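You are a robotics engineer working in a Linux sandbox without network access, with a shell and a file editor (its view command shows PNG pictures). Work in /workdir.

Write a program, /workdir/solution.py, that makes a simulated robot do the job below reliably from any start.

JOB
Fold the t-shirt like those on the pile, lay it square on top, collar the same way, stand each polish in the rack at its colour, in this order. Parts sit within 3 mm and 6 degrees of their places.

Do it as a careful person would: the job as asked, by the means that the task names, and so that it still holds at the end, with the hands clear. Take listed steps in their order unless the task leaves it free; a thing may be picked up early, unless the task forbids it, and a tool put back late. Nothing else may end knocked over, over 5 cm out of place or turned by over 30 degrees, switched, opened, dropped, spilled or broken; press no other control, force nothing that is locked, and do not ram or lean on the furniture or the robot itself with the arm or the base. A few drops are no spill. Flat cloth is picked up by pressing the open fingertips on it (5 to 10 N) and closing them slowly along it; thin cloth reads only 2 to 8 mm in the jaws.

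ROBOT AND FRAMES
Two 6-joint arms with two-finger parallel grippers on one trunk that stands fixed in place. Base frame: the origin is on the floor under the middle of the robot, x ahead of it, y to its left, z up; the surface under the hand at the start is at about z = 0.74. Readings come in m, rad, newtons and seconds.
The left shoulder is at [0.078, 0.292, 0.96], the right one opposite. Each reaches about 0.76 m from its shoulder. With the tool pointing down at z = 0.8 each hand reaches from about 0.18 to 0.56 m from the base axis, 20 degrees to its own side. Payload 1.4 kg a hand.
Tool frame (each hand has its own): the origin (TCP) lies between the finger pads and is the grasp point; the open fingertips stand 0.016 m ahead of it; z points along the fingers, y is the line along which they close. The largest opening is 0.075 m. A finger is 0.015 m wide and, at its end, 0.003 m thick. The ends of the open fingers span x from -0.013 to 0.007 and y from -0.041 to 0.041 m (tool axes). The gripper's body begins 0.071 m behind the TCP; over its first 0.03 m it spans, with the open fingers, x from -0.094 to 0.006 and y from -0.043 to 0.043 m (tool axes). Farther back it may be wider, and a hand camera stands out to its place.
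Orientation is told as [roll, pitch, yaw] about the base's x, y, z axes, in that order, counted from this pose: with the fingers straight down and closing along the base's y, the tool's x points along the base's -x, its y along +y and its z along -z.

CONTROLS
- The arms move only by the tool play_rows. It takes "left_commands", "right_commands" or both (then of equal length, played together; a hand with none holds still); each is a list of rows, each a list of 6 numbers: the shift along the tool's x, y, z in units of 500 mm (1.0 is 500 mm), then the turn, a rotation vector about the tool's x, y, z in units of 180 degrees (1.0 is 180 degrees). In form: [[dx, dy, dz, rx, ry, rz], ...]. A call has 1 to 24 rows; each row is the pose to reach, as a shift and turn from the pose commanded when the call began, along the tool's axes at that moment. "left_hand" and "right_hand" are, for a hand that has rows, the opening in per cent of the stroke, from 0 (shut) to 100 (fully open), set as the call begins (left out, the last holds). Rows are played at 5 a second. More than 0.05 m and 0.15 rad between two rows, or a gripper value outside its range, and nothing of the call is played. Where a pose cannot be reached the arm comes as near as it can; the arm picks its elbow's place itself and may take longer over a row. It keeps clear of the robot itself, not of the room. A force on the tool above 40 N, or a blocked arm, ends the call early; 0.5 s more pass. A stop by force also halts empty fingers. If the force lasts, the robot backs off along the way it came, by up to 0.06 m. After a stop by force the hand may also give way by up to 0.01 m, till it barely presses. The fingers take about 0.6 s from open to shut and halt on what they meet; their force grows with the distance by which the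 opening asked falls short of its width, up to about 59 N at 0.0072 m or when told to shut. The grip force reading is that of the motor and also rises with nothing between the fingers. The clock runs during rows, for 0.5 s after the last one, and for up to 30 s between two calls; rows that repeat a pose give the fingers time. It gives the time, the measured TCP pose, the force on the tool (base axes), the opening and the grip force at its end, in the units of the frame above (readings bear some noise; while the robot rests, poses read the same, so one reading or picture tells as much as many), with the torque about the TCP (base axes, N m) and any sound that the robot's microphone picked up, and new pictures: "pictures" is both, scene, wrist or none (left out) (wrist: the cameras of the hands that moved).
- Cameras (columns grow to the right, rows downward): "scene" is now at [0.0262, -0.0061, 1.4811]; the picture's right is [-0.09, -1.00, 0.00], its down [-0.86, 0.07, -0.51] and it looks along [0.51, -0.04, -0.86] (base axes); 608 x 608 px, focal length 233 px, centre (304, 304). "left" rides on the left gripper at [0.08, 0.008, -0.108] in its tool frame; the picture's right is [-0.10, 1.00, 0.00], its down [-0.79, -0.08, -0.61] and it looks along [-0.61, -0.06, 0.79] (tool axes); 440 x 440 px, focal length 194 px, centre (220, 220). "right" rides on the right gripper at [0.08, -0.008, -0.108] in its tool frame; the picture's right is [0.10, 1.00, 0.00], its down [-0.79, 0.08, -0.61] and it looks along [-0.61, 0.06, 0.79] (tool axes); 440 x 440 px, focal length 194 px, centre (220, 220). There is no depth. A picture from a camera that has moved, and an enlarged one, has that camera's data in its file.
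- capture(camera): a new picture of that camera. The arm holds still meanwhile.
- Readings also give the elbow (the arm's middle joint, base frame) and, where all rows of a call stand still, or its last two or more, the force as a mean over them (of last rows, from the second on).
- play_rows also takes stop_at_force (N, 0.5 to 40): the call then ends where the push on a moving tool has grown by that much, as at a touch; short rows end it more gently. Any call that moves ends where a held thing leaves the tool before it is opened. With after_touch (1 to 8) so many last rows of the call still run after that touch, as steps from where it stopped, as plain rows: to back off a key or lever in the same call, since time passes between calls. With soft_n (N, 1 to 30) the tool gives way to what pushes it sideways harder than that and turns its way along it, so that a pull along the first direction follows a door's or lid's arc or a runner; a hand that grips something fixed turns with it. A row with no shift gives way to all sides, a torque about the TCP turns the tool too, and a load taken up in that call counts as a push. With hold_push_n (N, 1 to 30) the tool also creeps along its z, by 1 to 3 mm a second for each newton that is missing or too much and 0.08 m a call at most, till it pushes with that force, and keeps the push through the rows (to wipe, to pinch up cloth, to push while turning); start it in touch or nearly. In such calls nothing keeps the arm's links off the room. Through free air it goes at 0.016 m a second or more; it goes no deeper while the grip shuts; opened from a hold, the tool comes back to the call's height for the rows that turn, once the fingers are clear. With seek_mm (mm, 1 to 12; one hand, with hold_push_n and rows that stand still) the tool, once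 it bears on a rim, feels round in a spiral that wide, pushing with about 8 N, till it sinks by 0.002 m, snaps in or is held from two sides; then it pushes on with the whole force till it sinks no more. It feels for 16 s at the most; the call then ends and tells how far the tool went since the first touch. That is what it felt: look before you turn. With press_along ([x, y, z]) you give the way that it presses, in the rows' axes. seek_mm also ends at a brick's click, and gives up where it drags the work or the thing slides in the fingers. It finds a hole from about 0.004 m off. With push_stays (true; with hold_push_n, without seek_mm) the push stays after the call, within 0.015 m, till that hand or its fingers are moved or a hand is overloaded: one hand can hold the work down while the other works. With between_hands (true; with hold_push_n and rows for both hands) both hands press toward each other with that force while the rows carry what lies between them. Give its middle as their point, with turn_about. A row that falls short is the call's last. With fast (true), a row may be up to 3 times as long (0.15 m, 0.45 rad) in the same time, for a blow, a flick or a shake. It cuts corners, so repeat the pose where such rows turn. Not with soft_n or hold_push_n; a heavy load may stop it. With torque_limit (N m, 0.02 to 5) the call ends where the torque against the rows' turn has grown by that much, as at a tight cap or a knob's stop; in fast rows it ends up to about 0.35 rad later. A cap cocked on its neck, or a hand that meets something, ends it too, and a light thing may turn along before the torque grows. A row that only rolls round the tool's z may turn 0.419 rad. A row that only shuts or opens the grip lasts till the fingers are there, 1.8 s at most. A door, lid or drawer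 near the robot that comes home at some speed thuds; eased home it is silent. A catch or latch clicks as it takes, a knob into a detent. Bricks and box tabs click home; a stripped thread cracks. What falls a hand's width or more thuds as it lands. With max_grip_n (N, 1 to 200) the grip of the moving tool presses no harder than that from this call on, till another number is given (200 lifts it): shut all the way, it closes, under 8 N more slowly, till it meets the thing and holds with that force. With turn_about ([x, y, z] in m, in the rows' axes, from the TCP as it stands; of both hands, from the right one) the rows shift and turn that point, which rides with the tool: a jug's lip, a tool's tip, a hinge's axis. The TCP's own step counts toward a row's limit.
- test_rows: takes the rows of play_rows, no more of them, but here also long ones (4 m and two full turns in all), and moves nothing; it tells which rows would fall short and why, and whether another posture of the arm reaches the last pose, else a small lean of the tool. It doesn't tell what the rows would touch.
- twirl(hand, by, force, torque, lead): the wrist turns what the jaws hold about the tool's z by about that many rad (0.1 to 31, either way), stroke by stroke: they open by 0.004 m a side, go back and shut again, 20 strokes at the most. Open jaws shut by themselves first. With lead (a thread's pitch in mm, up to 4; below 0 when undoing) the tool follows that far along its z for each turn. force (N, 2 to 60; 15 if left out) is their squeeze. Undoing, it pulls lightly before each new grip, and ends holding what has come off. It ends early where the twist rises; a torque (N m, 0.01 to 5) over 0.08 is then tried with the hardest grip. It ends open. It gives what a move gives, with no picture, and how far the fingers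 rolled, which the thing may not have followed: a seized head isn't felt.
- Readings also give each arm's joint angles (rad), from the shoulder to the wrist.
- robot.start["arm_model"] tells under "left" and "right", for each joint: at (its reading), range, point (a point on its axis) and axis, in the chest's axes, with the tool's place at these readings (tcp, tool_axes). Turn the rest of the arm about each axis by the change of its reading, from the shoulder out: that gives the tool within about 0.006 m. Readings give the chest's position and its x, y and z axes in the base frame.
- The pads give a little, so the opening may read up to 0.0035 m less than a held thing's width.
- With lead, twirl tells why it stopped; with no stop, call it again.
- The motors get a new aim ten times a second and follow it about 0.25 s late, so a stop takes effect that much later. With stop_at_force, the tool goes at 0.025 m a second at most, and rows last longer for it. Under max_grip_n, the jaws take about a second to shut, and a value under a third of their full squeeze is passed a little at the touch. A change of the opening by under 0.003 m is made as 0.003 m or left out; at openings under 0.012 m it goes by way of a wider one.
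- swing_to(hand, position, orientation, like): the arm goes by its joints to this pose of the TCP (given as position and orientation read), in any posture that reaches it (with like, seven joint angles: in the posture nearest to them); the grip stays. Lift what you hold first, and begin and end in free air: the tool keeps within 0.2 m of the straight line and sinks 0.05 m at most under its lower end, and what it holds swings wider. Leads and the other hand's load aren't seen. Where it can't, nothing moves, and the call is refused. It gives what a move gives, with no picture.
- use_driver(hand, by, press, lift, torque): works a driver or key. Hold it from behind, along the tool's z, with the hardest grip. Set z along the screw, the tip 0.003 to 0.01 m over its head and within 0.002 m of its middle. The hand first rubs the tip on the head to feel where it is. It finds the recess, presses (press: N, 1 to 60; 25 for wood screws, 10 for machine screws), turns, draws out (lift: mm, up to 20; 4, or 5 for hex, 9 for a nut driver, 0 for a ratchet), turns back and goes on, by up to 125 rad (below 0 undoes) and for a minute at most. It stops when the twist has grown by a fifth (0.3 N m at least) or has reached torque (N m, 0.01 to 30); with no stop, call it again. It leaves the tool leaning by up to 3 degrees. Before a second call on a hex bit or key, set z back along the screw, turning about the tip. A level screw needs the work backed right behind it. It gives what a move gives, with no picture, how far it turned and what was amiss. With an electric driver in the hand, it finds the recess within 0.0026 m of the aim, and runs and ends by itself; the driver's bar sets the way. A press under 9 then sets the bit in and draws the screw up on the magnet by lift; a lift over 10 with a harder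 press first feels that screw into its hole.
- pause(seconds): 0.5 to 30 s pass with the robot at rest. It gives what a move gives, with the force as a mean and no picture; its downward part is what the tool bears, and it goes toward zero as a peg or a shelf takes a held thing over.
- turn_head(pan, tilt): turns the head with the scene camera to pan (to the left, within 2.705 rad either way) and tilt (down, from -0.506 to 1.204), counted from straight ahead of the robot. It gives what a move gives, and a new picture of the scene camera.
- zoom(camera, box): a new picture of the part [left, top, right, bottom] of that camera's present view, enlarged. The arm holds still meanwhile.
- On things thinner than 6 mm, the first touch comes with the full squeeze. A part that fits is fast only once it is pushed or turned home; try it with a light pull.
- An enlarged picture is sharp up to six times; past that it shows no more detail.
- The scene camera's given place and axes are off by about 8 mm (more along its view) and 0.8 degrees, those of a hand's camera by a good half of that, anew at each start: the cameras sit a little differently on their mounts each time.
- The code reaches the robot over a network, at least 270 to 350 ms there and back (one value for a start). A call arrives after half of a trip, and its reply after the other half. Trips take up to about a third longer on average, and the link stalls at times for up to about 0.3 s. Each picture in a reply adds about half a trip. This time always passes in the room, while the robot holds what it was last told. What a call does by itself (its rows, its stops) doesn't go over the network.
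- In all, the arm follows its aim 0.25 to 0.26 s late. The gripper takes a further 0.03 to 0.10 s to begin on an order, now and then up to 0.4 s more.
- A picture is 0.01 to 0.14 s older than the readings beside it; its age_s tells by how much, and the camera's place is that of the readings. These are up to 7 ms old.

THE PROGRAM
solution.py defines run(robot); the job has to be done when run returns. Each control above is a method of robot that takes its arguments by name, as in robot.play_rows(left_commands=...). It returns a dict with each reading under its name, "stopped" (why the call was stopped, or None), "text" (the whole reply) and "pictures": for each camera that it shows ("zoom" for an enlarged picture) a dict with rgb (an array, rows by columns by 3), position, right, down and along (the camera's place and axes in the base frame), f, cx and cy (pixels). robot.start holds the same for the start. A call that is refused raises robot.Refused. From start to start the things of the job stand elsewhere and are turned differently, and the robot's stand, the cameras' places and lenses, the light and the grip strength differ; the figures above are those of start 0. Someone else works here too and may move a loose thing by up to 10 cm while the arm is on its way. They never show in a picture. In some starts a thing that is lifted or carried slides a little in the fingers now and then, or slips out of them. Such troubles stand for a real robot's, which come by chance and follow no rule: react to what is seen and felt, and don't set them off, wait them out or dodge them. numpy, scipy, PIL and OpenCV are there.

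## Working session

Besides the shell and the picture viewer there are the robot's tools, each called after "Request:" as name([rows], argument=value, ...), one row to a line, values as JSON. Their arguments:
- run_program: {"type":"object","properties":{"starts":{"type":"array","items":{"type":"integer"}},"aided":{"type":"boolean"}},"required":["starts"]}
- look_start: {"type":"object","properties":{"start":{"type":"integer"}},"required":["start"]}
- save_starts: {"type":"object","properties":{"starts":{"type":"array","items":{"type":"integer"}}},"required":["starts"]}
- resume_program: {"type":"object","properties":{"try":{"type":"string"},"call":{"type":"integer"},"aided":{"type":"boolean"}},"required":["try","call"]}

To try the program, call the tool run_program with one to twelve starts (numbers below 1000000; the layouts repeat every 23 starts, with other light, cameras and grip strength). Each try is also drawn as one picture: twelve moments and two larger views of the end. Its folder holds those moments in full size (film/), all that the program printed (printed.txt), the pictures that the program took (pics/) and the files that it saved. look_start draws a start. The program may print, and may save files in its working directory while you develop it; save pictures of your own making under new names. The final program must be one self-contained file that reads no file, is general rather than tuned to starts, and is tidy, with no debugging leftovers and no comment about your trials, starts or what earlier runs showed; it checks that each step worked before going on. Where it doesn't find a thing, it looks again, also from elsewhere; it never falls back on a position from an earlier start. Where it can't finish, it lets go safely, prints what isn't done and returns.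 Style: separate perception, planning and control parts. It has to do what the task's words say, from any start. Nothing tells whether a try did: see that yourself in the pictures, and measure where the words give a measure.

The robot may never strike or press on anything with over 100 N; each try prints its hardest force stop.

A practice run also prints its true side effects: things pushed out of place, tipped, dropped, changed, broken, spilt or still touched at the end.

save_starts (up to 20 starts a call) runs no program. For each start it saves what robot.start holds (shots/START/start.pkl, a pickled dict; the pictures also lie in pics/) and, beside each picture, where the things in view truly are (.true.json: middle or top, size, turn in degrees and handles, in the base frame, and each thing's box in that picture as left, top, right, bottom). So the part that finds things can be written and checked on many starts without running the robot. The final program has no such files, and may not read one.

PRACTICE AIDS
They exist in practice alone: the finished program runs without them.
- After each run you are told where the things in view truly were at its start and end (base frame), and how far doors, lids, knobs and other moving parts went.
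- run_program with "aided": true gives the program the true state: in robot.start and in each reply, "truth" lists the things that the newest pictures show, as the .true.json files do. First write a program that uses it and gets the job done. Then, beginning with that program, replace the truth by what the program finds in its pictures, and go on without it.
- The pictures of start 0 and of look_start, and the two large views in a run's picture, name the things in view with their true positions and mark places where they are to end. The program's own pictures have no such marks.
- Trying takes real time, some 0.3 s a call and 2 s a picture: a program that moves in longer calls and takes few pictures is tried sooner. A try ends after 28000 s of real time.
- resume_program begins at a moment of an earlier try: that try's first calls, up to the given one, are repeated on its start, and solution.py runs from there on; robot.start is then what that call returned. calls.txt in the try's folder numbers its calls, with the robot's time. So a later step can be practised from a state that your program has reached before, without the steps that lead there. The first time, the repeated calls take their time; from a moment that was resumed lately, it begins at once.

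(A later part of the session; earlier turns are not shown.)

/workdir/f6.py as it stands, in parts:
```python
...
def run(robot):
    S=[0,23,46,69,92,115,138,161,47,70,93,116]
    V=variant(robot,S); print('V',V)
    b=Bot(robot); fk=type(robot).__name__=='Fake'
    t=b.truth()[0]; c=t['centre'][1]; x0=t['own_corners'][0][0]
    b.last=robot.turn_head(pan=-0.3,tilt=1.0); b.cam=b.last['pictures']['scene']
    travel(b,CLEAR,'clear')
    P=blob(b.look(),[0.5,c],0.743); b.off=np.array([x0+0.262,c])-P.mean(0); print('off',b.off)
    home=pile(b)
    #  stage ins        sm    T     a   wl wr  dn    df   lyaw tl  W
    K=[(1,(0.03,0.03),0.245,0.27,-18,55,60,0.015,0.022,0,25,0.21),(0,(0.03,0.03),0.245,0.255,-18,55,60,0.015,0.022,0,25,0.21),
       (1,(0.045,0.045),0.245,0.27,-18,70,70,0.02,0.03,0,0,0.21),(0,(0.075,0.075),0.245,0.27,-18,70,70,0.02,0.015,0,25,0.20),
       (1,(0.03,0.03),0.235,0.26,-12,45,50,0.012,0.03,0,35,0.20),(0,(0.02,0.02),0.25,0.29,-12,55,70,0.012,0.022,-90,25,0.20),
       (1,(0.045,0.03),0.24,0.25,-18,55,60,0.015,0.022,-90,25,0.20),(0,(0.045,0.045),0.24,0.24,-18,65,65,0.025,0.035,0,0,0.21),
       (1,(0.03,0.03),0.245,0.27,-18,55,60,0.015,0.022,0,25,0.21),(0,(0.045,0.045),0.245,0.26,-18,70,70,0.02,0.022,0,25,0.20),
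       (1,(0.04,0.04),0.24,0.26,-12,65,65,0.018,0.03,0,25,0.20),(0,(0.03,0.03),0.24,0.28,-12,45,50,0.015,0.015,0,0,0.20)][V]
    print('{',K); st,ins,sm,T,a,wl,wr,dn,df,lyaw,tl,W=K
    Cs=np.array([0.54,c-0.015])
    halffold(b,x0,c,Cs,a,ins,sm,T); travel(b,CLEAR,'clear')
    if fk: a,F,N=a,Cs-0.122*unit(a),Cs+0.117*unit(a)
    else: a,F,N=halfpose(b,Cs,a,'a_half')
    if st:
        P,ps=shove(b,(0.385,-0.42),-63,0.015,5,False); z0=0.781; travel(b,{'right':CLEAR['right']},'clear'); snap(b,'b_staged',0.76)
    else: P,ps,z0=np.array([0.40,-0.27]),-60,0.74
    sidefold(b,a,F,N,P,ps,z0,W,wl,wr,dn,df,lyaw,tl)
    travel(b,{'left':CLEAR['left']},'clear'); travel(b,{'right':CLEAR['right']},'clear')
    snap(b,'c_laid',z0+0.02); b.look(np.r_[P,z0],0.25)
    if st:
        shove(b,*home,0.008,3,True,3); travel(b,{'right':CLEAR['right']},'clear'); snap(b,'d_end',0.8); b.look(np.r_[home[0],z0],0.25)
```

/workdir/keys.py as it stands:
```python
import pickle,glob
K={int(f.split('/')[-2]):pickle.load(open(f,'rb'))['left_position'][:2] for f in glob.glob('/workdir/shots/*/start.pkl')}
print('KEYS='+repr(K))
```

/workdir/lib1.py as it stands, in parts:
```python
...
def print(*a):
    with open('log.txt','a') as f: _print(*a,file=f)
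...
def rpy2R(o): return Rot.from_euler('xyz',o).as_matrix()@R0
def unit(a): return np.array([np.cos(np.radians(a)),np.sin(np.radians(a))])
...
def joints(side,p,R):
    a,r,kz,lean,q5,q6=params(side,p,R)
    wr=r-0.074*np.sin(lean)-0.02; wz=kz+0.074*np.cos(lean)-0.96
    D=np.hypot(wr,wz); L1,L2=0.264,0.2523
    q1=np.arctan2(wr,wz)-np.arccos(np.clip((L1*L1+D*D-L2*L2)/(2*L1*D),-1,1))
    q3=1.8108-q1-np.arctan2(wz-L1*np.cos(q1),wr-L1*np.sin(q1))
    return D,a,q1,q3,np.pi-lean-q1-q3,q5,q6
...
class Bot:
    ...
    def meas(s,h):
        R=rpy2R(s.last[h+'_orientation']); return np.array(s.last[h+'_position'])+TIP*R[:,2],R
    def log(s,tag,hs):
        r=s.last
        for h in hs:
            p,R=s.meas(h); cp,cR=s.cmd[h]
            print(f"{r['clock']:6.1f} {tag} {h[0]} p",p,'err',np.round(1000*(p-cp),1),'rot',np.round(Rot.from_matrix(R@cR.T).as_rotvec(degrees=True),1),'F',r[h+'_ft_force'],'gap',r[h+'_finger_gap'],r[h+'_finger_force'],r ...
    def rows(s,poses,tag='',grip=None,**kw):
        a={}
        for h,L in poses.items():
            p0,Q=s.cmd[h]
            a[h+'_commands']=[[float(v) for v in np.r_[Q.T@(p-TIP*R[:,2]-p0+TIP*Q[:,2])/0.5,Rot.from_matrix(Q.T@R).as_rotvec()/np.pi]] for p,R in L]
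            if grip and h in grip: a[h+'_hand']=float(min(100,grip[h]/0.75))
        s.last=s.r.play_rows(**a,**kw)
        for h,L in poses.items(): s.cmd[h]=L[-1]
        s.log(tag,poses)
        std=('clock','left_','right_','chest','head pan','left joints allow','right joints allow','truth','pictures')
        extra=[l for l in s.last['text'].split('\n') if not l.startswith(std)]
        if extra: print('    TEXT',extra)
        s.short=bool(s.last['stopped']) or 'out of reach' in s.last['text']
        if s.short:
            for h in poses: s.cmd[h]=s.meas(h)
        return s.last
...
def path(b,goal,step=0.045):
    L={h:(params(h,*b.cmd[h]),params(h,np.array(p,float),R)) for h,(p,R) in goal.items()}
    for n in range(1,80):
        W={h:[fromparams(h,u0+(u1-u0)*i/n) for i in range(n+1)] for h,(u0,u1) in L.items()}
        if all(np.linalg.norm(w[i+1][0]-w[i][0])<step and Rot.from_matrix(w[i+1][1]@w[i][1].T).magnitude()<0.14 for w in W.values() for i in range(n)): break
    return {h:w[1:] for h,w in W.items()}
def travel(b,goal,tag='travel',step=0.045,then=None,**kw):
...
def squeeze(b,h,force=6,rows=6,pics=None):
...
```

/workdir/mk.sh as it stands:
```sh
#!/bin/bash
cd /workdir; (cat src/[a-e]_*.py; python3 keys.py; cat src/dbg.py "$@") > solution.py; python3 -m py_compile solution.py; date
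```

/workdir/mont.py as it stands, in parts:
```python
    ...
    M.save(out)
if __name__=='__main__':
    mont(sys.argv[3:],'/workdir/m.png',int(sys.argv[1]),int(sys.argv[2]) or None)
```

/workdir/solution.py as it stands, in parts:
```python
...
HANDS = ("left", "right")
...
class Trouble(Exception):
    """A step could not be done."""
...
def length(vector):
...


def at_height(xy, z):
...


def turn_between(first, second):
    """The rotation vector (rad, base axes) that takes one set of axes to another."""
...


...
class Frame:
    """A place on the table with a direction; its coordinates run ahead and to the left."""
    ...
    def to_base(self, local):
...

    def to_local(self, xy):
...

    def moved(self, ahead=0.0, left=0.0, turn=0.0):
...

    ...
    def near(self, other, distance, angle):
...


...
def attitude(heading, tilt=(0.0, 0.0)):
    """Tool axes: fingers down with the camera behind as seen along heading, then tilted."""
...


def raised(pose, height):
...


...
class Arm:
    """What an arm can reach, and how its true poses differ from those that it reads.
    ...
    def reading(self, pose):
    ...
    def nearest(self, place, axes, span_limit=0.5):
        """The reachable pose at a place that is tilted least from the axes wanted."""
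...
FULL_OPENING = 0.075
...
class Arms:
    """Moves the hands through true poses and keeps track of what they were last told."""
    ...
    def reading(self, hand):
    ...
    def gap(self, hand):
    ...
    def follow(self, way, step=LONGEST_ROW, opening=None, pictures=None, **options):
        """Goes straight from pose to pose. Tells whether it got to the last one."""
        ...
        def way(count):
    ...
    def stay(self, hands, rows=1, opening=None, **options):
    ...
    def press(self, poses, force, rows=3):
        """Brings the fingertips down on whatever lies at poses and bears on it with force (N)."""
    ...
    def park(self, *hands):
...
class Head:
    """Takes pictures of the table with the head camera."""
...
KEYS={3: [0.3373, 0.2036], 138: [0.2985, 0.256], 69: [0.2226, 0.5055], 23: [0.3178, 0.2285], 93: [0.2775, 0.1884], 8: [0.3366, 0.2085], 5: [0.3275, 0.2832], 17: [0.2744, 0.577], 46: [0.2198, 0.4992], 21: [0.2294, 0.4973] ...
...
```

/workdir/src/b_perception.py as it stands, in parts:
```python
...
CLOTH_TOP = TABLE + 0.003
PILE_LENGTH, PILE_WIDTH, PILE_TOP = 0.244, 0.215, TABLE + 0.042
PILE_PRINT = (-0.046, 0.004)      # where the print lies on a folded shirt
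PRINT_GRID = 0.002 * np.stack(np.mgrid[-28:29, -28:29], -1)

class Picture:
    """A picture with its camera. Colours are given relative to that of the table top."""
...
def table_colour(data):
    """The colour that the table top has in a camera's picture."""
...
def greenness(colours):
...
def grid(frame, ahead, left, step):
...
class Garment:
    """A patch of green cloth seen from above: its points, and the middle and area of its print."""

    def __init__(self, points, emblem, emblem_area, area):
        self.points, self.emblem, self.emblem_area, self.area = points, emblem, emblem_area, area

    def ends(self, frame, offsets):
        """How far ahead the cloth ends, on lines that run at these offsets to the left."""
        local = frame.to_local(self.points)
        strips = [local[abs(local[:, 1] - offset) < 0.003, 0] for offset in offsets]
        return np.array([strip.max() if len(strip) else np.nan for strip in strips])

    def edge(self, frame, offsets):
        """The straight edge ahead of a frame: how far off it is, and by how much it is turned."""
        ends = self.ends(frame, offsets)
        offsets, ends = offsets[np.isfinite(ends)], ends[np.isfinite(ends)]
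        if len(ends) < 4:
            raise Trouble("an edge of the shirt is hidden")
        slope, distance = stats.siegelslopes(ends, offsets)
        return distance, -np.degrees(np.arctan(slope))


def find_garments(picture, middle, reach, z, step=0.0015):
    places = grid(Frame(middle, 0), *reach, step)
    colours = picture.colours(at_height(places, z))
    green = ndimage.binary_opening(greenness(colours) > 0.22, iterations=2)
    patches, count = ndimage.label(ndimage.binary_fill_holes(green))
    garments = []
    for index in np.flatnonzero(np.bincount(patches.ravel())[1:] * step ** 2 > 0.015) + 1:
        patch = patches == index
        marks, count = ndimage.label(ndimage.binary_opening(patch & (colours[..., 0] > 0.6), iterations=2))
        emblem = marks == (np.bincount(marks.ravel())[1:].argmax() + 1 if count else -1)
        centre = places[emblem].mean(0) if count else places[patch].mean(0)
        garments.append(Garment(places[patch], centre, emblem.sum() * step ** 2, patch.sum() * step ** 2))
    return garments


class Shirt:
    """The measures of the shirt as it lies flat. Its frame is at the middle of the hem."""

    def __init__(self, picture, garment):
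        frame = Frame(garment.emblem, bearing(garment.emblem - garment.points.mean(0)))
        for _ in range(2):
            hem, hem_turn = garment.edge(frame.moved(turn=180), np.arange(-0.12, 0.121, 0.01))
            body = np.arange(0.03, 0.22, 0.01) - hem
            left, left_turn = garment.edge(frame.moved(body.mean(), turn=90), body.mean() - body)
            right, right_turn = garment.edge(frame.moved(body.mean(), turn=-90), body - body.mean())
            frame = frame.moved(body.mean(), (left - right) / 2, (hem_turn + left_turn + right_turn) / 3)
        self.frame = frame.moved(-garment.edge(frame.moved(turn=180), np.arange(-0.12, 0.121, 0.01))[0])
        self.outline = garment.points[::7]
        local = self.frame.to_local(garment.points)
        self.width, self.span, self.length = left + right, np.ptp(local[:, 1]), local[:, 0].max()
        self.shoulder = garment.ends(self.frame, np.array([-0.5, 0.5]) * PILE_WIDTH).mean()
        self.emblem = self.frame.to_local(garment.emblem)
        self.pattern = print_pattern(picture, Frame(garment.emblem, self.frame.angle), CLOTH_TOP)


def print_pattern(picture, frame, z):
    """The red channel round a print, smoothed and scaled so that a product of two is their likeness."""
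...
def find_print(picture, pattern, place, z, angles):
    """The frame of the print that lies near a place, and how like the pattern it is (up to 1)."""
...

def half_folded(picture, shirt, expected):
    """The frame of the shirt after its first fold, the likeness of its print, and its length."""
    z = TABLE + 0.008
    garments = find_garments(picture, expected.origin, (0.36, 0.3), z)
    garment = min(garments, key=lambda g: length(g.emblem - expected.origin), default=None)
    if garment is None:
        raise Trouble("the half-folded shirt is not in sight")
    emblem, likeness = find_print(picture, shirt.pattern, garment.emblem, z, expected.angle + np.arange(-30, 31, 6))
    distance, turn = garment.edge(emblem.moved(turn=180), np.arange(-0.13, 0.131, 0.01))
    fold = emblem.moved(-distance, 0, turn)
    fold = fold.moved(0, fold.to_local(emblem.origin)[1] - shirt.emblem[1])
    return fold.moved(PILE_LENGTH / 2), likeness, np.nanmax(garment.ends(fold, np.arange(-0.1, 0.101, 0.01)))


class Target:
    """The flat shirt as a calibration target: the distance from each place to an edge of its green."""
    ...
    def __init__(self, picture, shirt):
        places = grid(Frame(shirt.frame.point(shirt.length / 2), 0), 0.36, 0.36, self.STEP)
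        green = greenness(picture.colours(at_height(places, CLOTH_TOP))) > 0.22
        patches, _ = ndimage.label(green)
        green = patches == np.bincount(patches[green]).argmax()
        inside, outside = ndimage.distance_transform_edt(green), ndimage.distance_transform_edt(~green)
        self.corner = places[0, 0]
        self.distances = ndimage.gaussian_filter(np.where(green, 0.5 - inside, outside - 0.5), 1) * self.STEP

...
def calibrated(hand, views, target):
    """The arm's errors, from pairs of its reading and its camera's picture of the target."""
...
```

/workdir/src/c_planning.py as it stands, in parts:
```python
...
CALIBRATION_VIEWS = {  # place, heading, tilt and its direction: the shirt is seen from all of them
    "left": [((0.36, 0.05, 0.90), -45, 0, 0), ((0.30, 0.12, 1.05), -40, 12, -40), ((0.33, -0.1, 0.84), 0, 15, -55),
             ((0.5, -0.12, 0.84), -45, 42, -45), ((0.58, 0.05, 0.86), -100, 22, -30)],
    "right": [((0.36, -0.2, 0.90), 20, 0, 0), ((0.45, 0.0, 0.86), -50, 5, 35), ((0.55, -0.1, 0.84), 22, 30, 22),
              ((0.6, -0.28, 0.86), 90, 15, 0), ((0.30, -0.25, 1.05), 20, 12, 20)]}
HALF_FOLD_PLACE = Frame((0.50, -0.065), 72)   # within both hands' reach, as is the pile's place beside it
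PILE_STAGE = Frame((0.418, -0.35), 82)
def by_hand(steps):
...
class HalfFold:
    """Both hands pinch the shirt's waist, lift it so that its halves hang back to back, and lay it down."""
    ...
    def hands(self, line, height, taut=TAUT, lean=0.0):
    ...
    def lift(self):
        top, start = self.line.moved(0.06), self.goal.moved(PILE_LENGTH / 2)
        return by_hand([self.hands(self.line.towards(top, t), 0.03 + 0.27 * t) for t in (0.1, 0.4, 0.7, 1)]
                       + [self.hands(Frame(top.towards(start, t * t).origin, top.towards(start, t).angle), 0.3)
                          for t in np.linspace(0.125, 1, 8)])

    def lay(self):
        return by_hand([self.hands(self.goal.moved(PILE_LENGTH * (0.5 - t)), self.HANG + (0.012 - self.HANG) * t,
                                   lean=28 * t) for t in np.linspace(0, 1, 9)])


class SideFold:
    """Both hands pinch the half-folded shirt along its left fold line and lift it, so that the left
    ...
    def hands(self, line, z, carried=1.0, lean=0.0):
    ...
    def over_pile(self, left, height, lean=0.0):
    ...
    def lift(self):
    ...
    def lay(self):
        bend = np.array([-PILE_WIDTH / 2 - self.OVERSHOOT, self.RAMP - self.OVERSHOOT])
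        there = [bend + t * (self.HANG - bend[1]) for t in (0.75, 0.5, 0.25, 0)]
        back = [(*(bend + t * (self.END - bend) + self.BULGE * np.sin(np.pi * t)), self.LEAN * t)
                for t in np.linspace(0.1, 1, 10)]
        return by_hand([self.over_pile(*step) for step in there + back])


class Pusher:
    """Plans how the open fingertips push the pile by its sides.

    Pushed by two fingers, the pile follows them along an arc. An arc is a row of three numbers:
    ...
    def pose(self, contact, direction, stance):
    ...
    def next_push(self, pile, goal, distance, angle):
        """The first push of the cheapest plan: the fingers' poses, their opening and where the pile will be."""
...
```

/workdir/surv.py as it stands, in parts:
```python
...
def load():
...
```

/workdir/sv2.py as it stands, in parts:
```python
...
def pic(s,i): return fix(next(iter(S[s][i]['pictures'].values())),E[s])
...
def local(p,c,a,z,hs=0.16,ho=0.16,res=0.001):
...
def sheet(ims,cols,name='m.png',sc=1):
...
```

```bash
cd /workdir; python3 - <<'EOF'
s=open('src/b_perception.py').read()
old=s[s.index('def find_garments('):s.index('class Shirt:')]
new='''def patches(mask, least):
    """The connected parts of a mask that have at least so many cells, the largest first."""
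    labels, _ = ndimage.label(mask)
    sizes = np.bincount(labels.ravel())
    return [labels == index for index in sizes.argsort()[::-1] if index and sizes[index] >= least]


def cloth_map(picture, middle, reach, z):
    """Places on a level, and which of them show cloth and which its white print."""
    places = grid(Frame(middle, 0), *reach, CELL)
    colours = picture.colours(at_height(places, z))
    cloth = ndimage.binary_fill_holes(ndimage.binary_opening(greenness(colours) > 0.22, iterations=2))
    return places, cloth, ndimage.binary_opening(cloth & (colours[..., 0] > 0.6), iterations=2)


def find_garments(picture, middle, reach, z):
    """The garments within reach of a place, the largest first."""
    places, cloth, white = cloth_map(picture, middle, reach, z)
    return [Garment(places[patch], places[(patches(patch & white, 1) + [patch])[0]].mean(0))
            for patch in patches(cloth, 0.015 / CELL ** 2)]


def find_emblems(picture, middle, reach, z):
    """The middles of the prints within reach of a place, the nearest first."""
    places, _, white = cloth_map(picture, middle, (reach, reach), z)
    return sorted((places[patch].mean(0) for patch in patches(white, 0.0015 / CELL ** 2)),
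                  key=lambda place: length(place - middle))


'''
s=s.replace(old,new)
s=s.replace('''its points, and the middle and area of its print."""

    def __init__(self, points, emblem, emblem_area, area):
        self.points, self.emblem, self.emblem_area, self.area = points, emblem, emblem_area, area
''','''its points and the middle of its print."""

    def __init__(self, points, emblem):
        self.points, self.emblem = points, emblem
''')
s=s.replace("PRINT_GRID = ","CELL = 0.0015\nPRINT_GRID = ")
s=s.replace('''        patches, _ = ndimage.label(green)
        green = patches == np.bincount(patches[green]).argmax()
''','''        green = patches(green, 1)[0]
''')
s=s.replace('''def half_folded(''','''class PileMark:
    """The print on top of the pile, by which the pile is found again."""

    def __init__(self, pattern, z, offset):
        self.pattern, self.z, self.offset = pattern, z, np.asarray(offset)

    def find(self, picture, expected, reach, turn):
        """The pile's frame, if it is within reach and turn of the one expected."""
        angles = expected.angle + np.arange(-turn, turn + 1, 6)
        found = [find_print(picture, self.pattern, place, self.z, angles)
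                 for place in find_emblems(picture, expected.to_base(self.offset), reach + 0.07, self.z)]
        mark, likeness = max(found, key=lambda pair: pair[1], default=(None, 0.0))
        self.likeness = likeness
        return mark.moved(*-self.offset) if likeness > 0.7 else None


def half_folded(''')
open('src/b_perception.py','w').write(s)
s=open('src/c_planning.py').read()
s=s.replace("top, start = self.line.moved(0.06), self.goal.moved(PILE_LENGTH / 2)","top, start = self.line.moved(0.06), self.goal.moved(PILE_LENGTH / 2 + self.OPENING / 2)")
s=s.replace('''        return by_hand([self.hands(self.goal.moved(PILE_LENGTH * (0.5 - t)), self.HANG + (0.012 - self.HANG) * t,
                                   lean=28 * t) for t in np.linspace(0, 1, 9)])
''','''        return by_hand([self.hands(self.goal.moved(PILE_LENGTH * (0.5 - t) + self.OPENING / 2),
                                   self.HANG + (0.012 - self.HANG) * t, lean=28 * t) for t in np.linspace(0, 1, 9)])

    def leave(self):
        fold = self.goal.moved(self.OPENING / 2 - PILE_LENGTH / 2)
        return by_hand([self.hands(fold.moved(-back), height, lean=28) for back, height in ((0.025, 0.045), (0.04, 0.12))])
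''')
s=s.replace('''        return by_hand([self.over_pile(*step) for step in there + back])
''','''        return by_hand([self.over_pile(*step) for step in there + back])

    def leave(self):
        return by_hand([self.over_pile(self.END[0] + out, self.END[1] + up, self.LEAN)
                        for out, up in ((0.025, 0.035), (0.04, 0.1))])
''')
open('src/c_planning.py','w').write(s)
EOF
cat > src/e_job.py <<'EOF'


# ======================================================================================
# The job
# ======================================================================================
class Folder:
    """Folds the shirt onto the pile."""
    FORCE, SLOW = 8, False

    def __init__(self, arms, head):
        self.arms, self.head = arms, head
        self.shirt = self.half = self.mark = self.pile = self.home = None

    def find_shirt(self):
        middle = (0.5, -0.14)
        picture = self.head.look(middle, 0.42)
        garments = find_garments(picture, middle, (0.36, 0.4), CLOTH_TOP)
        if not garments:
            raise Trouble("the shirt is not in sight")
        self.shirt = Shirt(picture, garments[0])
        return picture

    def calibrate(self):
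        """Learns each arm's errors by looking at the flat shirt with its camera."""
        target = Target(self.find_shirt(), self.shirt)
        for hand in HANDS:
            shots = []
            for place, heading, tilt, towards in CALIBRATION_VIEWS[hand]:
                self.arms.travel({hand: self.arms.models[hand].nearest(place, attitude(heading, tilt * unit(towards)))})
                self.arms.stay([hand], pictures="wrist")
                shots.append((self.arms.reading(hand), self.arms.reply["pictures"][hand]))
            self.arms.park(hand)
            colour = table_colour(shots[0][1])
            model, agreement = calibrated(hand, [(reading, Picture(data, colour)) for reading, data in shots], target)
            log('CAL', hand, agreement, np.degrees(model.error[:6]).round(1), (1000 * model.error[6:]).round())
            self.arms.models[hand] = model

    def pinch(self, poses, opening):
        above = {hand: self.arms.models[hand].nearest(*raised(pose, 0.1)) for hand, pose in poses.items()}
        self.arms.travel(above, opening, then={hand: [raised(pose, 0.025)] for hand, pose in poses.items()})
        self.gather(poses, self.FORCE)

    def gather(self, poses, force):
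        self.arms.press(poses, force, 4)
        log('PRESSED', {h: (1000 * (self.arms.pose(h)[0] - poses[h][0])).round() for h in poses})
        if self.SLOW:
            self.arms.stay(poses, opening=0.0, max_grip_n=7)
        self.arms.stay(poses, opening=0.0, max_grip_n=200)

    def let_go(self, way):
        self.arms.stay(HANDS, 2, opening=0.028)
        self.arms.follow(way, 0.03)
        self.arms.park(*HANDS)

    def fold_in_half(self):
        fold = HalfFold(self.arms.models, self.shirt, HALF_FOLD_PLACE)
        self.pinch(fold.pinch(), fold.OPENING)
        self.arms.follow(fold.lift(), 0.04)
        self.arms.stay(HANDS, 2)
        self.arms.follow(fold.lay(), 0.04)
        self.let_go(fold.leave())
        self.find_half()

    def find_half(self):
        picture = self.head.look(HALF_FOLD_PLACE.origin, 0.36)
        snap(picture, 'a_half', HALF_FOLD_PLACE, 0.748, 0.3)
        self.half, likeness, size = half_folded(picture, self.shirt, HALF_FOLD_PLACE)
        log('HALF', self.half, likeness, size)

    def find_pile(self, expected, reach=0.05, turn=30):
        for reach, turn in ((reach, turn), (0.3, 180)):
            pile = self.mark.find(self.head.look(expected.origin, reach + 0.18), expected, reach, turn)
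            log('PILE', pile, 'expected', expected, self.mark.likeness)
            if pile:
                return pile
        raise Trouble("the pile is not in sight")

    def push(self, poses, opening):
        model = self.arms.models["right"]
        self.arms.travel({"right": model.nearest(*raised(poses[0], 0.11))}, opening, then={"right": [raised(poses[0], 0.01)]})
        touch = raised(poses[0], -Pusher.CLEARANCE)
        self.arms.press({"right": touch}, 4, 2)
        offset = self.arms.pose("right")[0][2] - touch[0][2]
        log('TOUCH', round(1000 * offset, 1))
        poses = [raised(pose, offset) for pose in poses]
        self.arms.follow({"right": poses[:-1] + poses[-2:-1]}, 0.022)
        self.arms.follow({"right": [poses[-1], model.nearest(*raised(poses[-1], 0.12))]})
        self.arms.park("right")

    def slide_pile(self, goal, distance, angle, loaded):
        keep_out = None if loaded else self.half.moved(-PILE_LENGTH / 2 - 0.01)
        pusher = Pusher(self.arms.models["right"], loaded, self.shirt.frame.origin[0] - 0.03, keep_out)
        for _ in range(7):
            if self.pile.near(goal, distance, angle):
                return
            poses, opening, expected = pusher.next_push(self.pile, goal, distance, angle)
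            log('PLAN', *pusher.last_plan)
            self.push(poses, opening)
            self.pile = self.find_pile(expected)

    def fetch_pile(self):
        self.mark = PileMark(self.shirt.pattern, PILE_TOP - 0.003, PILE_PRINT)
        self.home = self.pile = self.find_pile(Frame((0.45, -0.56), 0), 0.12, 180)
        self.slide_pile(PILE_STAGE, 0.014, 5, loaded=False)

    def holds_all_layers(self, hand):
        return self.arms.gap(hand) + 3e-5 * self.arms.squeeze(hand) > 0.0056

    def fold_onto_pile(self):
        fold = SideFold(self.arms.models, self.half, self.pile)
        poses = fold.pinch()
        snap(self.head.look((0.45, -0.2), 0.4), 'b_staged', Frame((0.45, -0.2), 90), 0.76, 0.34)
        self.pinch(poses, fold.OPENING)
        for force in (self.FORCE + 4, 4):
            poses = {hand: pose for hand, pose in poses.items() if not self.holds_all_layers(hand)}
            if poses:
                self.arms.stay(poses, opening=FULL_OPENING)
                self.gather(poses, force)
        self.arms.stay(HANDS, pictures='wrist')
        self.arms.follow(fold.lift(), 0.04)
        self.arms.stay(HANDS, 2, pictures='wrist')
        self.head.look((0.5, -0.45), 0.5)
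        self.arms.follow(fold.lay(), 0.03)
        self.head.look((0.45, -0.38), 0.3)
        self.let_go(fold.leave())
        picture = self.head.look(self.pile.origin, 0.23)
        snap(picture, 'c_laid', self.pile, 0.795, 0.2)
        z = PILE_TOP + 0.015
        place = (find_emblems(picture, self.pile.to_base(PILE_PRINT), 0.12, z) + [self.pile.origin])[0]
        self.mark = PileMark(print_pattern(picture, Frame(place, self.pile.angle), z), z, self.pile.to_local(place))

    def return_pile(self):
        self.slide_pile(self.home, 0.008, 3, loaded=True)
        snap(self.head.look(self.pile.origin, 0.23), 'd_end', self.pile, 0.795, 0.2)
EOF
cat > src/dbg.py <<'EOF'


# ---------------------------------------------------------------- debugging wrapper (never in the final file)
import pickle, sys, traceback, time
np.set_printoptions(precision=4, suppress=True, linewidth=200)
def log(*a):
    with open('log.txt', 'a') as f: print(*a, file=f)
Frame.__repr__ = lambda s: f'F({s.origin[0]:.4f},{s.origin[1]:.4f},{s.angle:.1f})'
RECORD = []
_play = Arms.play
def play(s, poses, opening=None, **o):
    done = _play(s, poses, opening, **o); r = s.reply
    f = sys._getframe(1)
    while f.f_code.co_name in ('follow', 'travel', 'stay', 'press', 'park', 'settle'): f = f.f_back
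    tag = f'{f.f_code.co_name}:{f.f_lineno}'
    for h in poses:
        p, R = s.reading(h); cp, cR = poses[h][-1]
        log(f"{r['clock']:6.1f} {tag} {h[0]}{len(poses[h])} p", np.round(s.pose(h)[0], 3), 'err', np.round(1000 * (p - cp)).astype(int), 'rot', np.round(np.degrees(turn_between(cR, R))).astype(int),
            'F', np.round(r[h + '_ft_force']).astype(int), 'gap', round(1000 * r[h + '_finger_gap'], 1), round(r[h + '_finger_force']), r['stopped'] or '')
    std = ('clock', 'left_', 'right_', 'chest', 'head pan', 'left joints allow', 'right joints allow', 'truth', 'pictures')
    extra = [l for l in r['text'].split('\n') if not l.startswith(std)]
    if extra: log('    TEXT', extra)
    RECORD.append((tag, {h: poses[h][-1] for h in poses}, {h: s.models[h].error for h in HANDS}, {k: v for k, v in r.items() if k not in ('text',)}))
    return done
Arms.play = play
LOOKS = []
_look = Head.look
def look(s, *a):
    z = s.robot.zoom
    class R:
        def zoom(self, **k):
            r = z(**k); self.r = r; return r
    real, s.robot = s.robot, R()
    try: p = _look(s, *a)
    finally: rr, s.robot = s.robot, real
    LOOKS.append((sys._getframe(1).f_code.co_name, rr.r['pictures']['zoom'], s.colour, s.error, rr.r.get('truth', []), rr.r.get('clock')))
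    for t in rr.r.get('truth', []):
        if 'shirt' in t['name']: log('   truth', {k: v for k, v in t.items() if k not in ('box', 'corners')})
    return p
Head.look = look
def dump(**more):
    pickle.dump(dict(record=RECORD, looks=LOOKS, **more), open('record.pkl', 'wb'))
def snap(picture, name, frame, z, reach):
    g = frame.to_base(np.stack(np.mgrid[reach:-reach:400j, reach:-reach:400j], -1))
    im = np.clip(np.nan_to_num(picture.colours(at_height(g, z))) * [230, 200, 160], 0, 255).astype(np.uint8).copy()
    for a in (-1, 1):
        for b in (-1, 1): cv2.circle(im, (int(200 - b * 0.1075 / reach * 200), int(200 - a * 0.122 / reach * 200)), 2, (255, 0, 0), -1)
    cv2.imwrite(name + '.png', im[..., ::-1])
def variant(robot, starts):
    for i, s in enumerate(starts):
        if abs(robot.start['left_position'][0] - KEYS[s][0]) + abs(robot.start['left_position'][1] - KEYS[s][1]) < 0.002: return i
    return 0
def test(arms, way):
    r = arms.robot.test_rows(**{h + '_commands': arms.rows(h, way[h]) for h in way})
    return [l for l in r['text'].split('\n') if not l.startswith(('clock', 'left_', 'right_', 'chest', 'head pan', 'truth', 'pictures'))]
EOF
cat > x3.py <<'EOF'
def run(robot):
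    V = variant(robot, [0, 1, 2, 4, 5, 7, 9, 11, 12, 13, 14, 15])
    K = [{}, dict(RAMP=0.19), dict(RAMP=0.222), dict(OVERSHOOT=0.02), dict(BULGE=0.02), dict(BULGE=-0.015),
         dict(END=(0.105, 0.025)), dict(OVERSHOOT=0.02, BULGE=0.02, LEAN=35), dict(OPENING=0.06), dict(TOE_IN=10, RAMP=0.19, OVERSHOOT=0.02),
         dict(TAUT=0.008), dict(TAUT=-0.003, END=(0.08, 0.015))][V]
    for k, v in K.items(): setattr(SideFold, k, v)
    Folder.FORCE = [8, 6, 11][V % 3]; Folder.SLOW = V % 2 == 1
    log('V', V, K, Folder.FORCE, Folder.SLOW)
    try:
        arms = Arms(robot); arms.park(*HANDS); head = Head(robot); f = Folder(arms, head)
        f.calibrate(); f.find_shirt(); f.fold_in_half(); f.fetch_pile(); f.fold_onto_pile(); f.return_pile()
    except Exception: log(traceback.format_exc()); print(traceback.format_exc()[-300:])
    dump()
EOF
cat > fake.py <<'EOF'
"""kinematic dry run of solution.py: checks row limits and reach"""
import numpy as np, pickle, sys, os, traceback
from scipy.spatial.transform import Rotation as Rot
import lib1 as L, surv
class Fake:
    class Refused(Exception): pass
    def __init__(s,start):
        s.start=pickle.load(open(f'/workdir/shots/{start}/start.pkl','rb')); s.sv=surv.load()[start%23]
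        s.p={h:(np.array(s.start[h+'_position']),L.rpy2R(s.start[h+'_orientation'])) for h in L.H}; s.t=0; s.gap={h:0.075 for h in L.H}
    def rep(s,**k):
        d={'clock':s.t,'stopped':None,'text':'clock','pictures':{h:s.start['pictures'][h] for h in L.H}}
        for h in L.H:
            p,R=s.p[h]; d[h+'_position']=p; d[h+'_orientation']=Rot.from_matrix(R@L.R0).as_euler('xyz'); d[h+'_ft_force']=[0,0,0]; d[h+'_finger_gap']=max(0.006,s.gap[h]); d[h+'_finger_force']=0
        d.update(k); return d
    def turn_head(s,**k): return s.rep(pictures=s.sv[0]['pictures'])
    def zoom(s,**k): return s.rep(pictures={'zoom':s.sv[0]['pictures']['scene']})
    def play_rows(s,**k):
        for h in L.H:
            if h+'_commands' not in k: continue
            p0,Q=s.p[h]; prev=(p0,Q); n=len(k[h+'_commands']); assert 1<=n<=24
            if h+'_hand' in k: s.gap[h]=k[h+'_hand']*0.00075
            bad=[]
            for r in k[h+'_commands']:
                p=p0+Q@np.array(r[:3])*0.5; R=Q@Rot.from_rotvec(np.array(r[3:])*np.pi).as_matrix(); m=3 if k.get('fast') else 1
                assert np.linalg.norm(p-prev[0])<=0.05*m and Rot.from_matrix(R@prev[1].T).magnitude()<=0.15*m,'row too long'
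                tp=p+L.TIP*R[:,2]; D,a,q1,q3,q4,q5,q6=j=L.joints(h,tp,R); cam=p+R@[0.08,0,-0.108]
                if D>0.51 or abs(q4)>1.5 or abs(q6)>2.04 or abs(q5)>1.5 or D<0.2 or cam[2]<0.765: bad.append((np.round(tp,3),np.round(j,2),round(cam[2],3)))
                prev=(p,R)
            if bad: print('  t',round(s.t,1),h,len(bad),bad[-1])
            s.p[h]=prev
        s.t+=n*0.2+0.9; return s.rep()
if __name__=='__main__':
    os.chdir('/tmp'); sys.path.insert(0,'/workdir'); import solution as S
    S.calibrated=lambda h,v,t:(S.Arm(h),1.0)
    S.half_folded=lambda p,s,e:(e,1,0.25)
    fp=S.Folder.find_pile
    S.Folder.find_pile=lambda s,e,reach=0.05,turn=30: fp(s,e,reach,turn) if turn==180 else e
    for st in map(int,sys.argv[1:]):
        open('log.txt','w'); f=Fake(st); print('start',st)
        try: S.run(f)
        except Exception: traceback.print_exc()
        print('  time',round(f.t))
EOF
./mk.sh x3.py; python3 fake.py 0 1 2 4 5 7 9 11 12 13 14 15; cut -c1-150 /tmp/log.txt | tail -70
```

```text
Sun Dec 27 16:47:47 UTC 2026
start 0
  t 180.5 right 2 (array([ 0.305, -0.278,  0.757]), array([ 0.18,  0.28,  0.16,  2.66,  0.06, -0.46, -1.01]), np.float64(0.824))
  t 184.6 right 3 (array([ 0.294, -0.278,  0.735]), array([ 0.18,  0.28,  0.25,  2.68, -0.02, -0.44, -1.01]), np.float64(0.807))
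  t 186.1 right 3 (array([ 0.326, -0.299,  0.742]), array([ 0.19,  0.17,  0.27,  2.62, -0.07, -0.42, -0.89]), np.float64(0.809))
  time 197
start 1
  t 152.3 right 1 (array([ 0.541, -0.346,  0.735]), array([ 0.51, -0.02,  1.37,  0.54,  1.28, -0.04,  0.69]), np.float64(0.864))
  time 173
start 2
  t 150.3 right 1 (array([ 0.538, -0.37 ,  0.735]), array([ 0.51, -0.07,  1.39,  0.5 ,  1.31, -0.04,  0.64]), np.float64(0.864))
  time 177
start 4
  t 165.6 right 1 (array([ 0.542, -0.345,  0.735]), array([ 0.51, -0.02,  1.38,  0.53,  1.29, -0.04,  0.69]), np.float64(0.864))
  t 175.3 right 2 (array([ 0.305, -0.272,  0.735]), array([ 0.2 ,  0.3 ,  0.3 ,  2.59,  0.07, -0.47, -1.15]), np.float64(0.806))
  time 188
start 5
  t 157.9 right 2 (array([ 0.308, -0.209,  0.734]), array([ 0.2 ,  0.51,  0.32,  2.59, -0.04, -0.41, -0.89]), np.float64(0.806))
  time 187
start 7
  t 158.5 right 1 (array([ 0.292, -0.303,  0.757]), array([ 0.19,  0.21,  0.18,  2.61,  0.24, -0.51, -1.34]), np.float64(0.824))
  t 162.4 right 3 (array([ 0.284, -0.301,  0.736]), array([ 0.19,  0.21,  0.27,  2.63,  0.15, -0.49, -1.34]), np.float64(0.806))
  t 163.9 right 4 (array([ 0.312, -0.348,  0.743]), array([ 0.2 ,  0.  ,  0.27,  2.6 ,  0.05, -0.48, -1.11]), np.float64(0.81))
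  time 171
start 9
pile, goal, distance, angle)
                               ~~~~~~~~~~~~~~~~^^^^^^^^^^^^^^^^^^^^^^^^^^^^^^^^^^
  File "/workdir/solution.py", line 727, in next_push
    raise Trouble("the pile cannot be pushed to where it is needed")
solution.Trouble: the pile cannot be pushed to where it is needed

  time 81
start 11
  t 149.8 right 1 (array([ 0.302, -0.444,  0.807]), array([ 0.19, -0.79,  0.  ,  2.62,  0.27,  0.61,  2.02]), np.float64(0.875))
  t 151.1 right 2 (array([ 0.302, -0.444,  0.807]), array([ 0.19, -0.79,  0.  ,  2.62,  0.27,  0.61,  2.02]), np.float64(0.875))
  t 152.4 right 1 (array([ 0.29 , -0.443,  0.824]), array([ 0.2 , -0.78, -0.11,  2.59,  0.42,  0.54,  2.02]), np.float64(0.9))
  t 178.7 right 2 (array([ 0.293, -0.295,  0.757]), array([ 0.18,  0.23,  0.14,  2.67,  0.12, -0.48, -1.13]), np.float64(0.824))
  t 182.6 right 3 (array([ 0.284, -0.293,  0.735]), array([ 0.17,  0.23,  0.24,  2.7 ,  0.03, -0.46, -1.13]), np.float64(0.807))
  t 184.1 right 4 (array([ 0.322, -0.334,  0.742]), array([ 0.19,  0.04,  0.27,  2.62, -0.05, -0.43, -0.93]), np.float64(0.81))
  time 192
start 12
  t 129.2 right 2 (array([ 0.297, -0.432,  0.807]), array([ 0.16, -0.77, -0.09,  2.76,  0.11,  0.61,  1.86]), np.float64(0.868))
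  t 130.5 right 2 (array([ 0.297, -0.432,  0.807]), array([ 0.16, -0.77, -0.09,  2.76,  0.11,  0.61,  1.86]), np.float64(0.868))
  t 131.8 right 4 (array([ 0.263, -0.426,  0.885]), array([ 0.19, -0.88, -0.48,  2.62,  0.71,  0.64,  1.99]), np.float64(0.948))
  t 151.4 right 1 (array([ 0.531, -0.398,  0.735]), array([ 0.51, -0.14,  1.4 ,  0.47,  1.32, -0.04,  0.58]), np.float64(0.864))
  time 176
start 13
  t 125.5 right 2 (array([ 0.297, -0.432,  0.807]), array([ 0.15, -0.62, -0.16,  2.78,  0.07,  0.39,  1.72]), np.float64(0.888))
  t 131.2 right 2 (array([ 0.297, -0.432,  0.807]), array([ 0.15, -0.62, -0.16,  2.78,  0.07,  0.39,  1.72]), np.float64(0.888))
  t 132.5 right 5 (array([ 0.257, -0.424,  0.907]), array([ 0.19, -0.74, -0.68,  2.63,  0.73,  0.45,  1.83]), np.float64(0.986))
  t 134.4 right 1 (array([ 0.255, -0.435,  0.905]), array([ 0.2 , -0.76, -0.62,  2.6 ,  0.72,  0.43,  1.76]), np.float64(0.984))
  time 171
start 14
 else 0.495)
                  ~~~~~~~~~~~~~~~~~~~~~~~~~^^^^^^^^^^^^^^^^^^^^^^^^^^^^^^^^^^^^^^^^^^^^^^^^^
  File "/workdir/solution.py", line 234, in nearest
    raise Trouble(f"the {self.hand} hand cannot reach {np.round(place, 2)}")
solution.Trouble: the left hand cannot reach [ 0.59 -0.36  1.16]

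  time 187
start 15
  t 127.7 right 2 (array([ 0.323, -0.431,  0.797]), array([ 0.15, -0.53, -0.04,  2.78, -0.13,  0.34,  1.64]), np.float64(0.878))
  t 133.4 right 2 (array([ 0.323, -0.431,  0.797]), array([ 0.15, -0.53, -0.04,  2.78, -0.13,  0.34,  1.64]), np.float64(0.878))
  t 134.7 right 5 (array([ 0.283, -0.423,  0.897]), array([ 0.19, -0.62, -0.57,  2.63,  0.57,  0.4 ,  1.72]), np.float64(0.976))
  t 136.6 right 1 (array([ 0.281, -0.434,  0.896]), array([ 0.2 , -0.65, -0.53,  2.6 ,  0.57,  0.38,  1.66]), np.float64(0.974))
  t 154.1 right 1 (array([ 0.541, -0.357,  0.735]), array([ 0.51, -0.05,  1.39,  0.5 ,  1.31, -0.04,  0.66]), np.float64(0.864))
  time 181
  68.7 fold_in_half:927 l4 p [0.406 0.12  1.04 ] err [0 0 0] rot [0 0 0] F [0 0 0] gap 6.0 0 
  68.7 fold_in_half:927 r4 p [0.685 0.029 1.04 ] err [0 0 0] rot [0 0 0] F [0 0 0] gap 6.0 0 
  70.0 fold_in_half:928 l2 p [0.406 0.12  1.04 ] err [0 0 0] rot [0 0 0] F [0 0 0] gap 6.0 0 
  70.0 fold_in_half:928 r2 p [0.685 0.029 1.04 ] err [0 0 0] rot [0 0 0] F [0 0 0] gap 6.0 0 
  74.3 fold_in_half:929 l17 p [ 0.33  -0.112  0.752] err [0 0 0] rot [0 0 0] F [0 0 0] gap 6.0 0 
  74.3 fold_in_half:929 r17 p [ 0.61  -0.203  0.752] err [0 0 0] rot [0 0 0] F [0 0 0] gap 6.0 0 
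  75.6 let_go:920 l2 p [ 0.33  -0.112  0.752] err [0 0 0] rot [0 0 0] F [0 0 0] gap 28.0 0 
  75.6 let_go:920 r2 p [ 0.61  -0.203  0.752] err [0 0 0] rot [0 0 0] F [0 0 0] gap 28.0 0 
  77.5 let_go:921 l5 p [ 0.318 -0.15   0.86 ] err [0 0 0] rot [0 0 0] F [0 0 0] gap 28.0 0 
  77.5 let_go:921 r5 p [ 0.597 -0.241  0.86 ] err [0 0 0] rot [0 0 0] F [0 0 0] gap 28.0 0 
  82.4 let_go:922 l20 p [0.36 0.5  0.93] err [0 0 0] rot [0 0 0] F [0 0 0] gap 28.0 0 
  82.4 let_go:922 r20 p [ 0.16 -0.64  0.93] err [0 0 0] rot [0 0 0] F [0 0 0] gap 28.0 0 
HALF F(0.5000,-0.0650,72.0) 1 0.25
PILE F(0.4087,-0.5393,-12.7) expected F(0.4500,-0.5600,0.0) 0.9731011986732483
PLAN 0.45109994173184365 [[ 1.     49.5     0.1303]
 [ 0.     45.173   0.0719]] [180.  -18.   -3.5]
  85.5 push:949 r11 p [ 0.417 -0.698  0.759] err [0 0 0] rot [0 0 0] F [0 0 0] gap 75.0 0 
  87.2 push:951 r4 p [ 0.408 -0.687  0.725] err [0 0 0] rot [0 0 0] F [0 0 0] gap 75.0 0 
TOUCH -17.1
  92.5 push:955 r22 p [ 0.489 -0.484  0.732] err [0 0 0] rot [0 0 0] F [0 0 0] gap 75.0 0 
  94.2 push:956 r4 p [ 0.507 -0.508  0.852] err [0 0 0] rot [0 0 0] F [0 0 0] gap 75.0 0 
  97.3 push:957 r11 p [ 0.16 -0.64  0.93] err [0 0 0] rot [0 0 0] F [0 0 0] gap 75.0 0 
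PLAN 0.15715075647769167 [[ 0.     42.173   0.0718]] [180.   4.   0.]
 100.8 push:949 r13 p [ 0.284 -0.547  0.757] err [0 0 0] rot [0 0 0] F [0 0 0] gap 75.0 0 
 102.3 push:951 r3 p [ 0.277 -0.543  0.733] err [0 0 0] rot [0 0 0] F [0 0 0] gap 75.0 0 
TOUCH -7.2
 105.6 push:955 r12 p [ 0.444 -0.487  0.74 ] err [0 0 0] rot [0 0 0] F [0 0 0] gap 75.0 0 
 107.3 push:956 r4 p [ 0.438 -0.517  0.86 ] err [0 0 0] rot [0 0 0] F [0 0 0] gap 75.0 0 
 109.8 push:957 r8 p [ 0.16 -0.64  0.93] err [0 0 0] rot [0 0 0] F [0 0 0] gap 75.0 0 
 115.1 pinch:909 l22 p [0.42  0.045 0.769] err [0 0 0] rot [0 0 0] F [0 0 0] gap 60.0 0 
 115.1 pinch:909 r22 p [ 0.364 -0.126  0.769] err [0 0 0] rot [0 0 0] F [0 0 0] gap 60.0 0 
 117.6 gather:913 l8 p [0.398 0.058 0.714] err [0 0 0] rot [0 0 0] F [0 0 0] gap 60.0 0 
 117.6 gather:913 r8 p [ 0.345 -0.136  0.725] err [0 0 0] rot [0 0 0] F [0 0 0] gap 60.0 0 
PRESSED {'left': array([-22.,  13., -30.]), 'right': array([-19., -10., -19.])}
 118.7 gather:916 l1 p [0.398 0.058 0.714] err [0 0 0] rot [0 0 0] F [0 0 0] gap 6.0 0 
 118.7 gather:916 r1 p [ 0.345 -0.136  0.725] err [0 0 0] rot [0 0 0] F [0 0 0] gap 6.0 0 
 119.8 gather:917 l1 p [0.398 0.058 0.714] err [0 0 0] rot [0 0 0] F [0 0 0] gap 6.0 0 
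 119.8 gather:917 r1 p [ 0.345 -0.136  0.725] err [0 0 0] rot [0 0 0] F [0 0 0] gap 6.0 0 
 120.9 fold_onto_pile:988 l1 p [0.398 0.058 0.714] err [0 0 0] rot [0 0 0] F [0 0 0] gap 6.0 0 
 120.9 fold_onto_pile:988 r1 p [ 0.345 -0.136  0.725] err [0 0 0] rot [0 0 0] F [0 0 0] gap 6.0 0 
 126.4 fold_onto_pile:989 l23 p [ 0.353 -0.26   1.162] err [0 0 0] rot [0 0 0] F [0 0 0] gap 6.0 0 
 126.4 fold_onto_pile:989 r23 p [ 0.32  -0.43   1.162] err [0 0 0] rot [0 0 0] F [0 0 0] gap 6.0 0 
 127.7 fold_onto_pile:990 l2 p [ 0.353 -0.26   1.162] err [0 0 0] rot [0 0 0] F [0 0 0] gap 6.0 0 
 127.7 fold_onto_pile:990 r2 p [ 0.32  -0.43   1.162] err [0 0 0] rot [0 0 0] F [0 0 0] gap 6.0 0 
 133.4 fold_onto_pile:992 l24 p [ 0.356 -0.26   0.797] err [0 0 0] rot [0 0 0] F [0 0 0] gap 6.0 0 
 133.4 fold_onto_pile:992 r24 p [ 0.323 -0.431  0.797] err [0 0 0] rot [0 0 0] F [0 0 0] gap 6.0 0 
 134.7 let_go:920 l2 p [ 0.356 -0.26   0.797] err [0 0 0] rot [0 0 0] F [0 0 0] gap 28.0 0 
 134.7 let_go:920 r2 p [ 0.323 -0.431  0.797] err [0 0 0] rot [0 0 0] F [0 0 0] gap 28.0 0 
 136.6 let_go:921 l5 p [ 0.316 -0.253  0.897] err [0 0 0] rot [0 0 0] F [0 0 0] gap 28.0 0 
 136.6 let_go:921 r5 p [ 0.283 -0.423  0.897] err [0 0 0] rot [0 0 0] F [0 0 0] gap 28.0 0 
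 142.3 let_go:922 l24 p [0.4   0.47  0.924] err [0 0 0] rot [0 0 0] F [0 0 0] gap 28.0 0 
 142.3 let_go:922 r24 p [ 0.173 -0.624  0.925] err [0 0 0] rot [0 0 0] F [0 0 0] gap 28.0 0 
 143.6 let_go:922 l2 p [0.36 0.5  0.93] err [0 0 0] rot [0 0 0] F [0 0 0] gap 28.0 0 
 143.6 let_go:922 r2 p [ 0.16 -0.64  0.93] err [0 0 0] rot [0 0 0] F [0 0 0] gap 28.0 0 
PLAN 0.37686216356860225 [[  2.     -43.5      0.0688]
 [  3.     -48.173    0.133 ]] [180.   4.   0.]
 149.3 push:949 r24 p [ 0.499 -0.204  0.757] err [0 0 0] rot [0 0 0] F [0 0 0] gap 75.0 0 
 150.8 push:951 r3 p [ 0.492 -0.203  0.728] err [0 0 0] rot [0 0 0] F [0 0 0] gap 75.0 0 
TOUCH -12.3
 154.1 push:955 r12 p [ 0.516 -0.374  0.735] err [0 0 0] rot [0 0 0] F [0 0 0] gap 75.0 0 
 155.8 push:956 r4 p [ 0.541 -0.357  0.855] err [0 0 0] rot [0 0 0] F [0 0 0] gap 75.0 0 
 159.7 push:957 r15 p [ 0.16 -0.64  0.93] err [0 0 0] rot [0 0 0] F [0 0 0] gap 75.0 0 
PLAN 0.22084591716658733 [[  3.    -46.373   0.133]] [180.   4.   0.]
 165.4 push:949 r24 p [ 0.339 -0.316  0.865] err [0 0 0] rot [0 0 0] F [0 0 0] gap 75.0 0 
 167.5 push:949 r6 p [ 0.331 -0.268  0.757] err [0 0 0] rot [0 0 0] F [0 0 0] gap 75.0 0 
 169.0 push:951 r3 p [ 0.322 -0.267  0.735] err [0 0 0] rot [0 0 0] F [0 0 0] gap 75.0 0 
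TOUCH -5.4
 173.9 push:955 r20 p [ 0.471 -0.434  0.742] err [0 0 0] rot [0 0 0] F [0 0 0] gap 75.0 0 
 175.6 push:956 r4 p [ 0.477 -0.404  0.862] err [0 0 0] rot [0 0 0] F [0 0 0] gap 75.0 0 
 180.7 push:957 r21 p [ 0.16 -0.64  0.93] err [0 0 0] rot [0 0 0] F [0 0 0] gap 75.0 0 
```

```bash
cd /workdir; for s in 9 14; do python3 fake.py $s >/dev/null 2>&1; grep -A1 -E "^(PILE|PLAN)" /tmp/log.txt | grep -v push: | head -24; done; python3 -c "
import sv2,cv2
sv2.sheet([sv2.local(sv2.pic(s,0),(0.5,-0.3),0,0.76,0.36,0.55,0.0015) for s in (9,14)],2)"
```

```text
PILE F(0.5245,-0.5805,-19.3) expected F(0.4500,-0.5600,0.0) 0.9739317893981934
Traceback (most recent call last):
PILE F(0.5082,-0.5621,-9.7) expected F(0.4500,-0.5600,0.0) 0.9677430987358093
PLAN 0.9804197517052288 [[  1.     -15.       0.03  ]
 [  1.      96.       0.2326]
--
PLAN 0.8092947517052288 [[ 1.     96.      0.2326]
 [ 2.     10.7352  0.0311]] [180. -25. -13.]
--
PLAN 0.7692206165813581 [[  1.     -15.       0.03  ]
 [  3.      -6.       0.0765]
--
PLAN 0.6160956165813581 [[ 3.     -6.      0.0765]
 [ 1.     98.8393  0.1791]] [180.    4.    3.5]
--
PLAN 0.46803255540974176 [[ 1.     95.8393  0.179 ]] [180. -25. -13.]
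--
PLAN 0.675611432671739 [[  1.     -15.       0.03  ]
 [  3.       0.       0.052 ]
--
PLAN 0.5224864326717391 [[ 3.      0.      0.052 ]
 [ 1.     76.3663  0.1331]] [180.   4.   0.]
```

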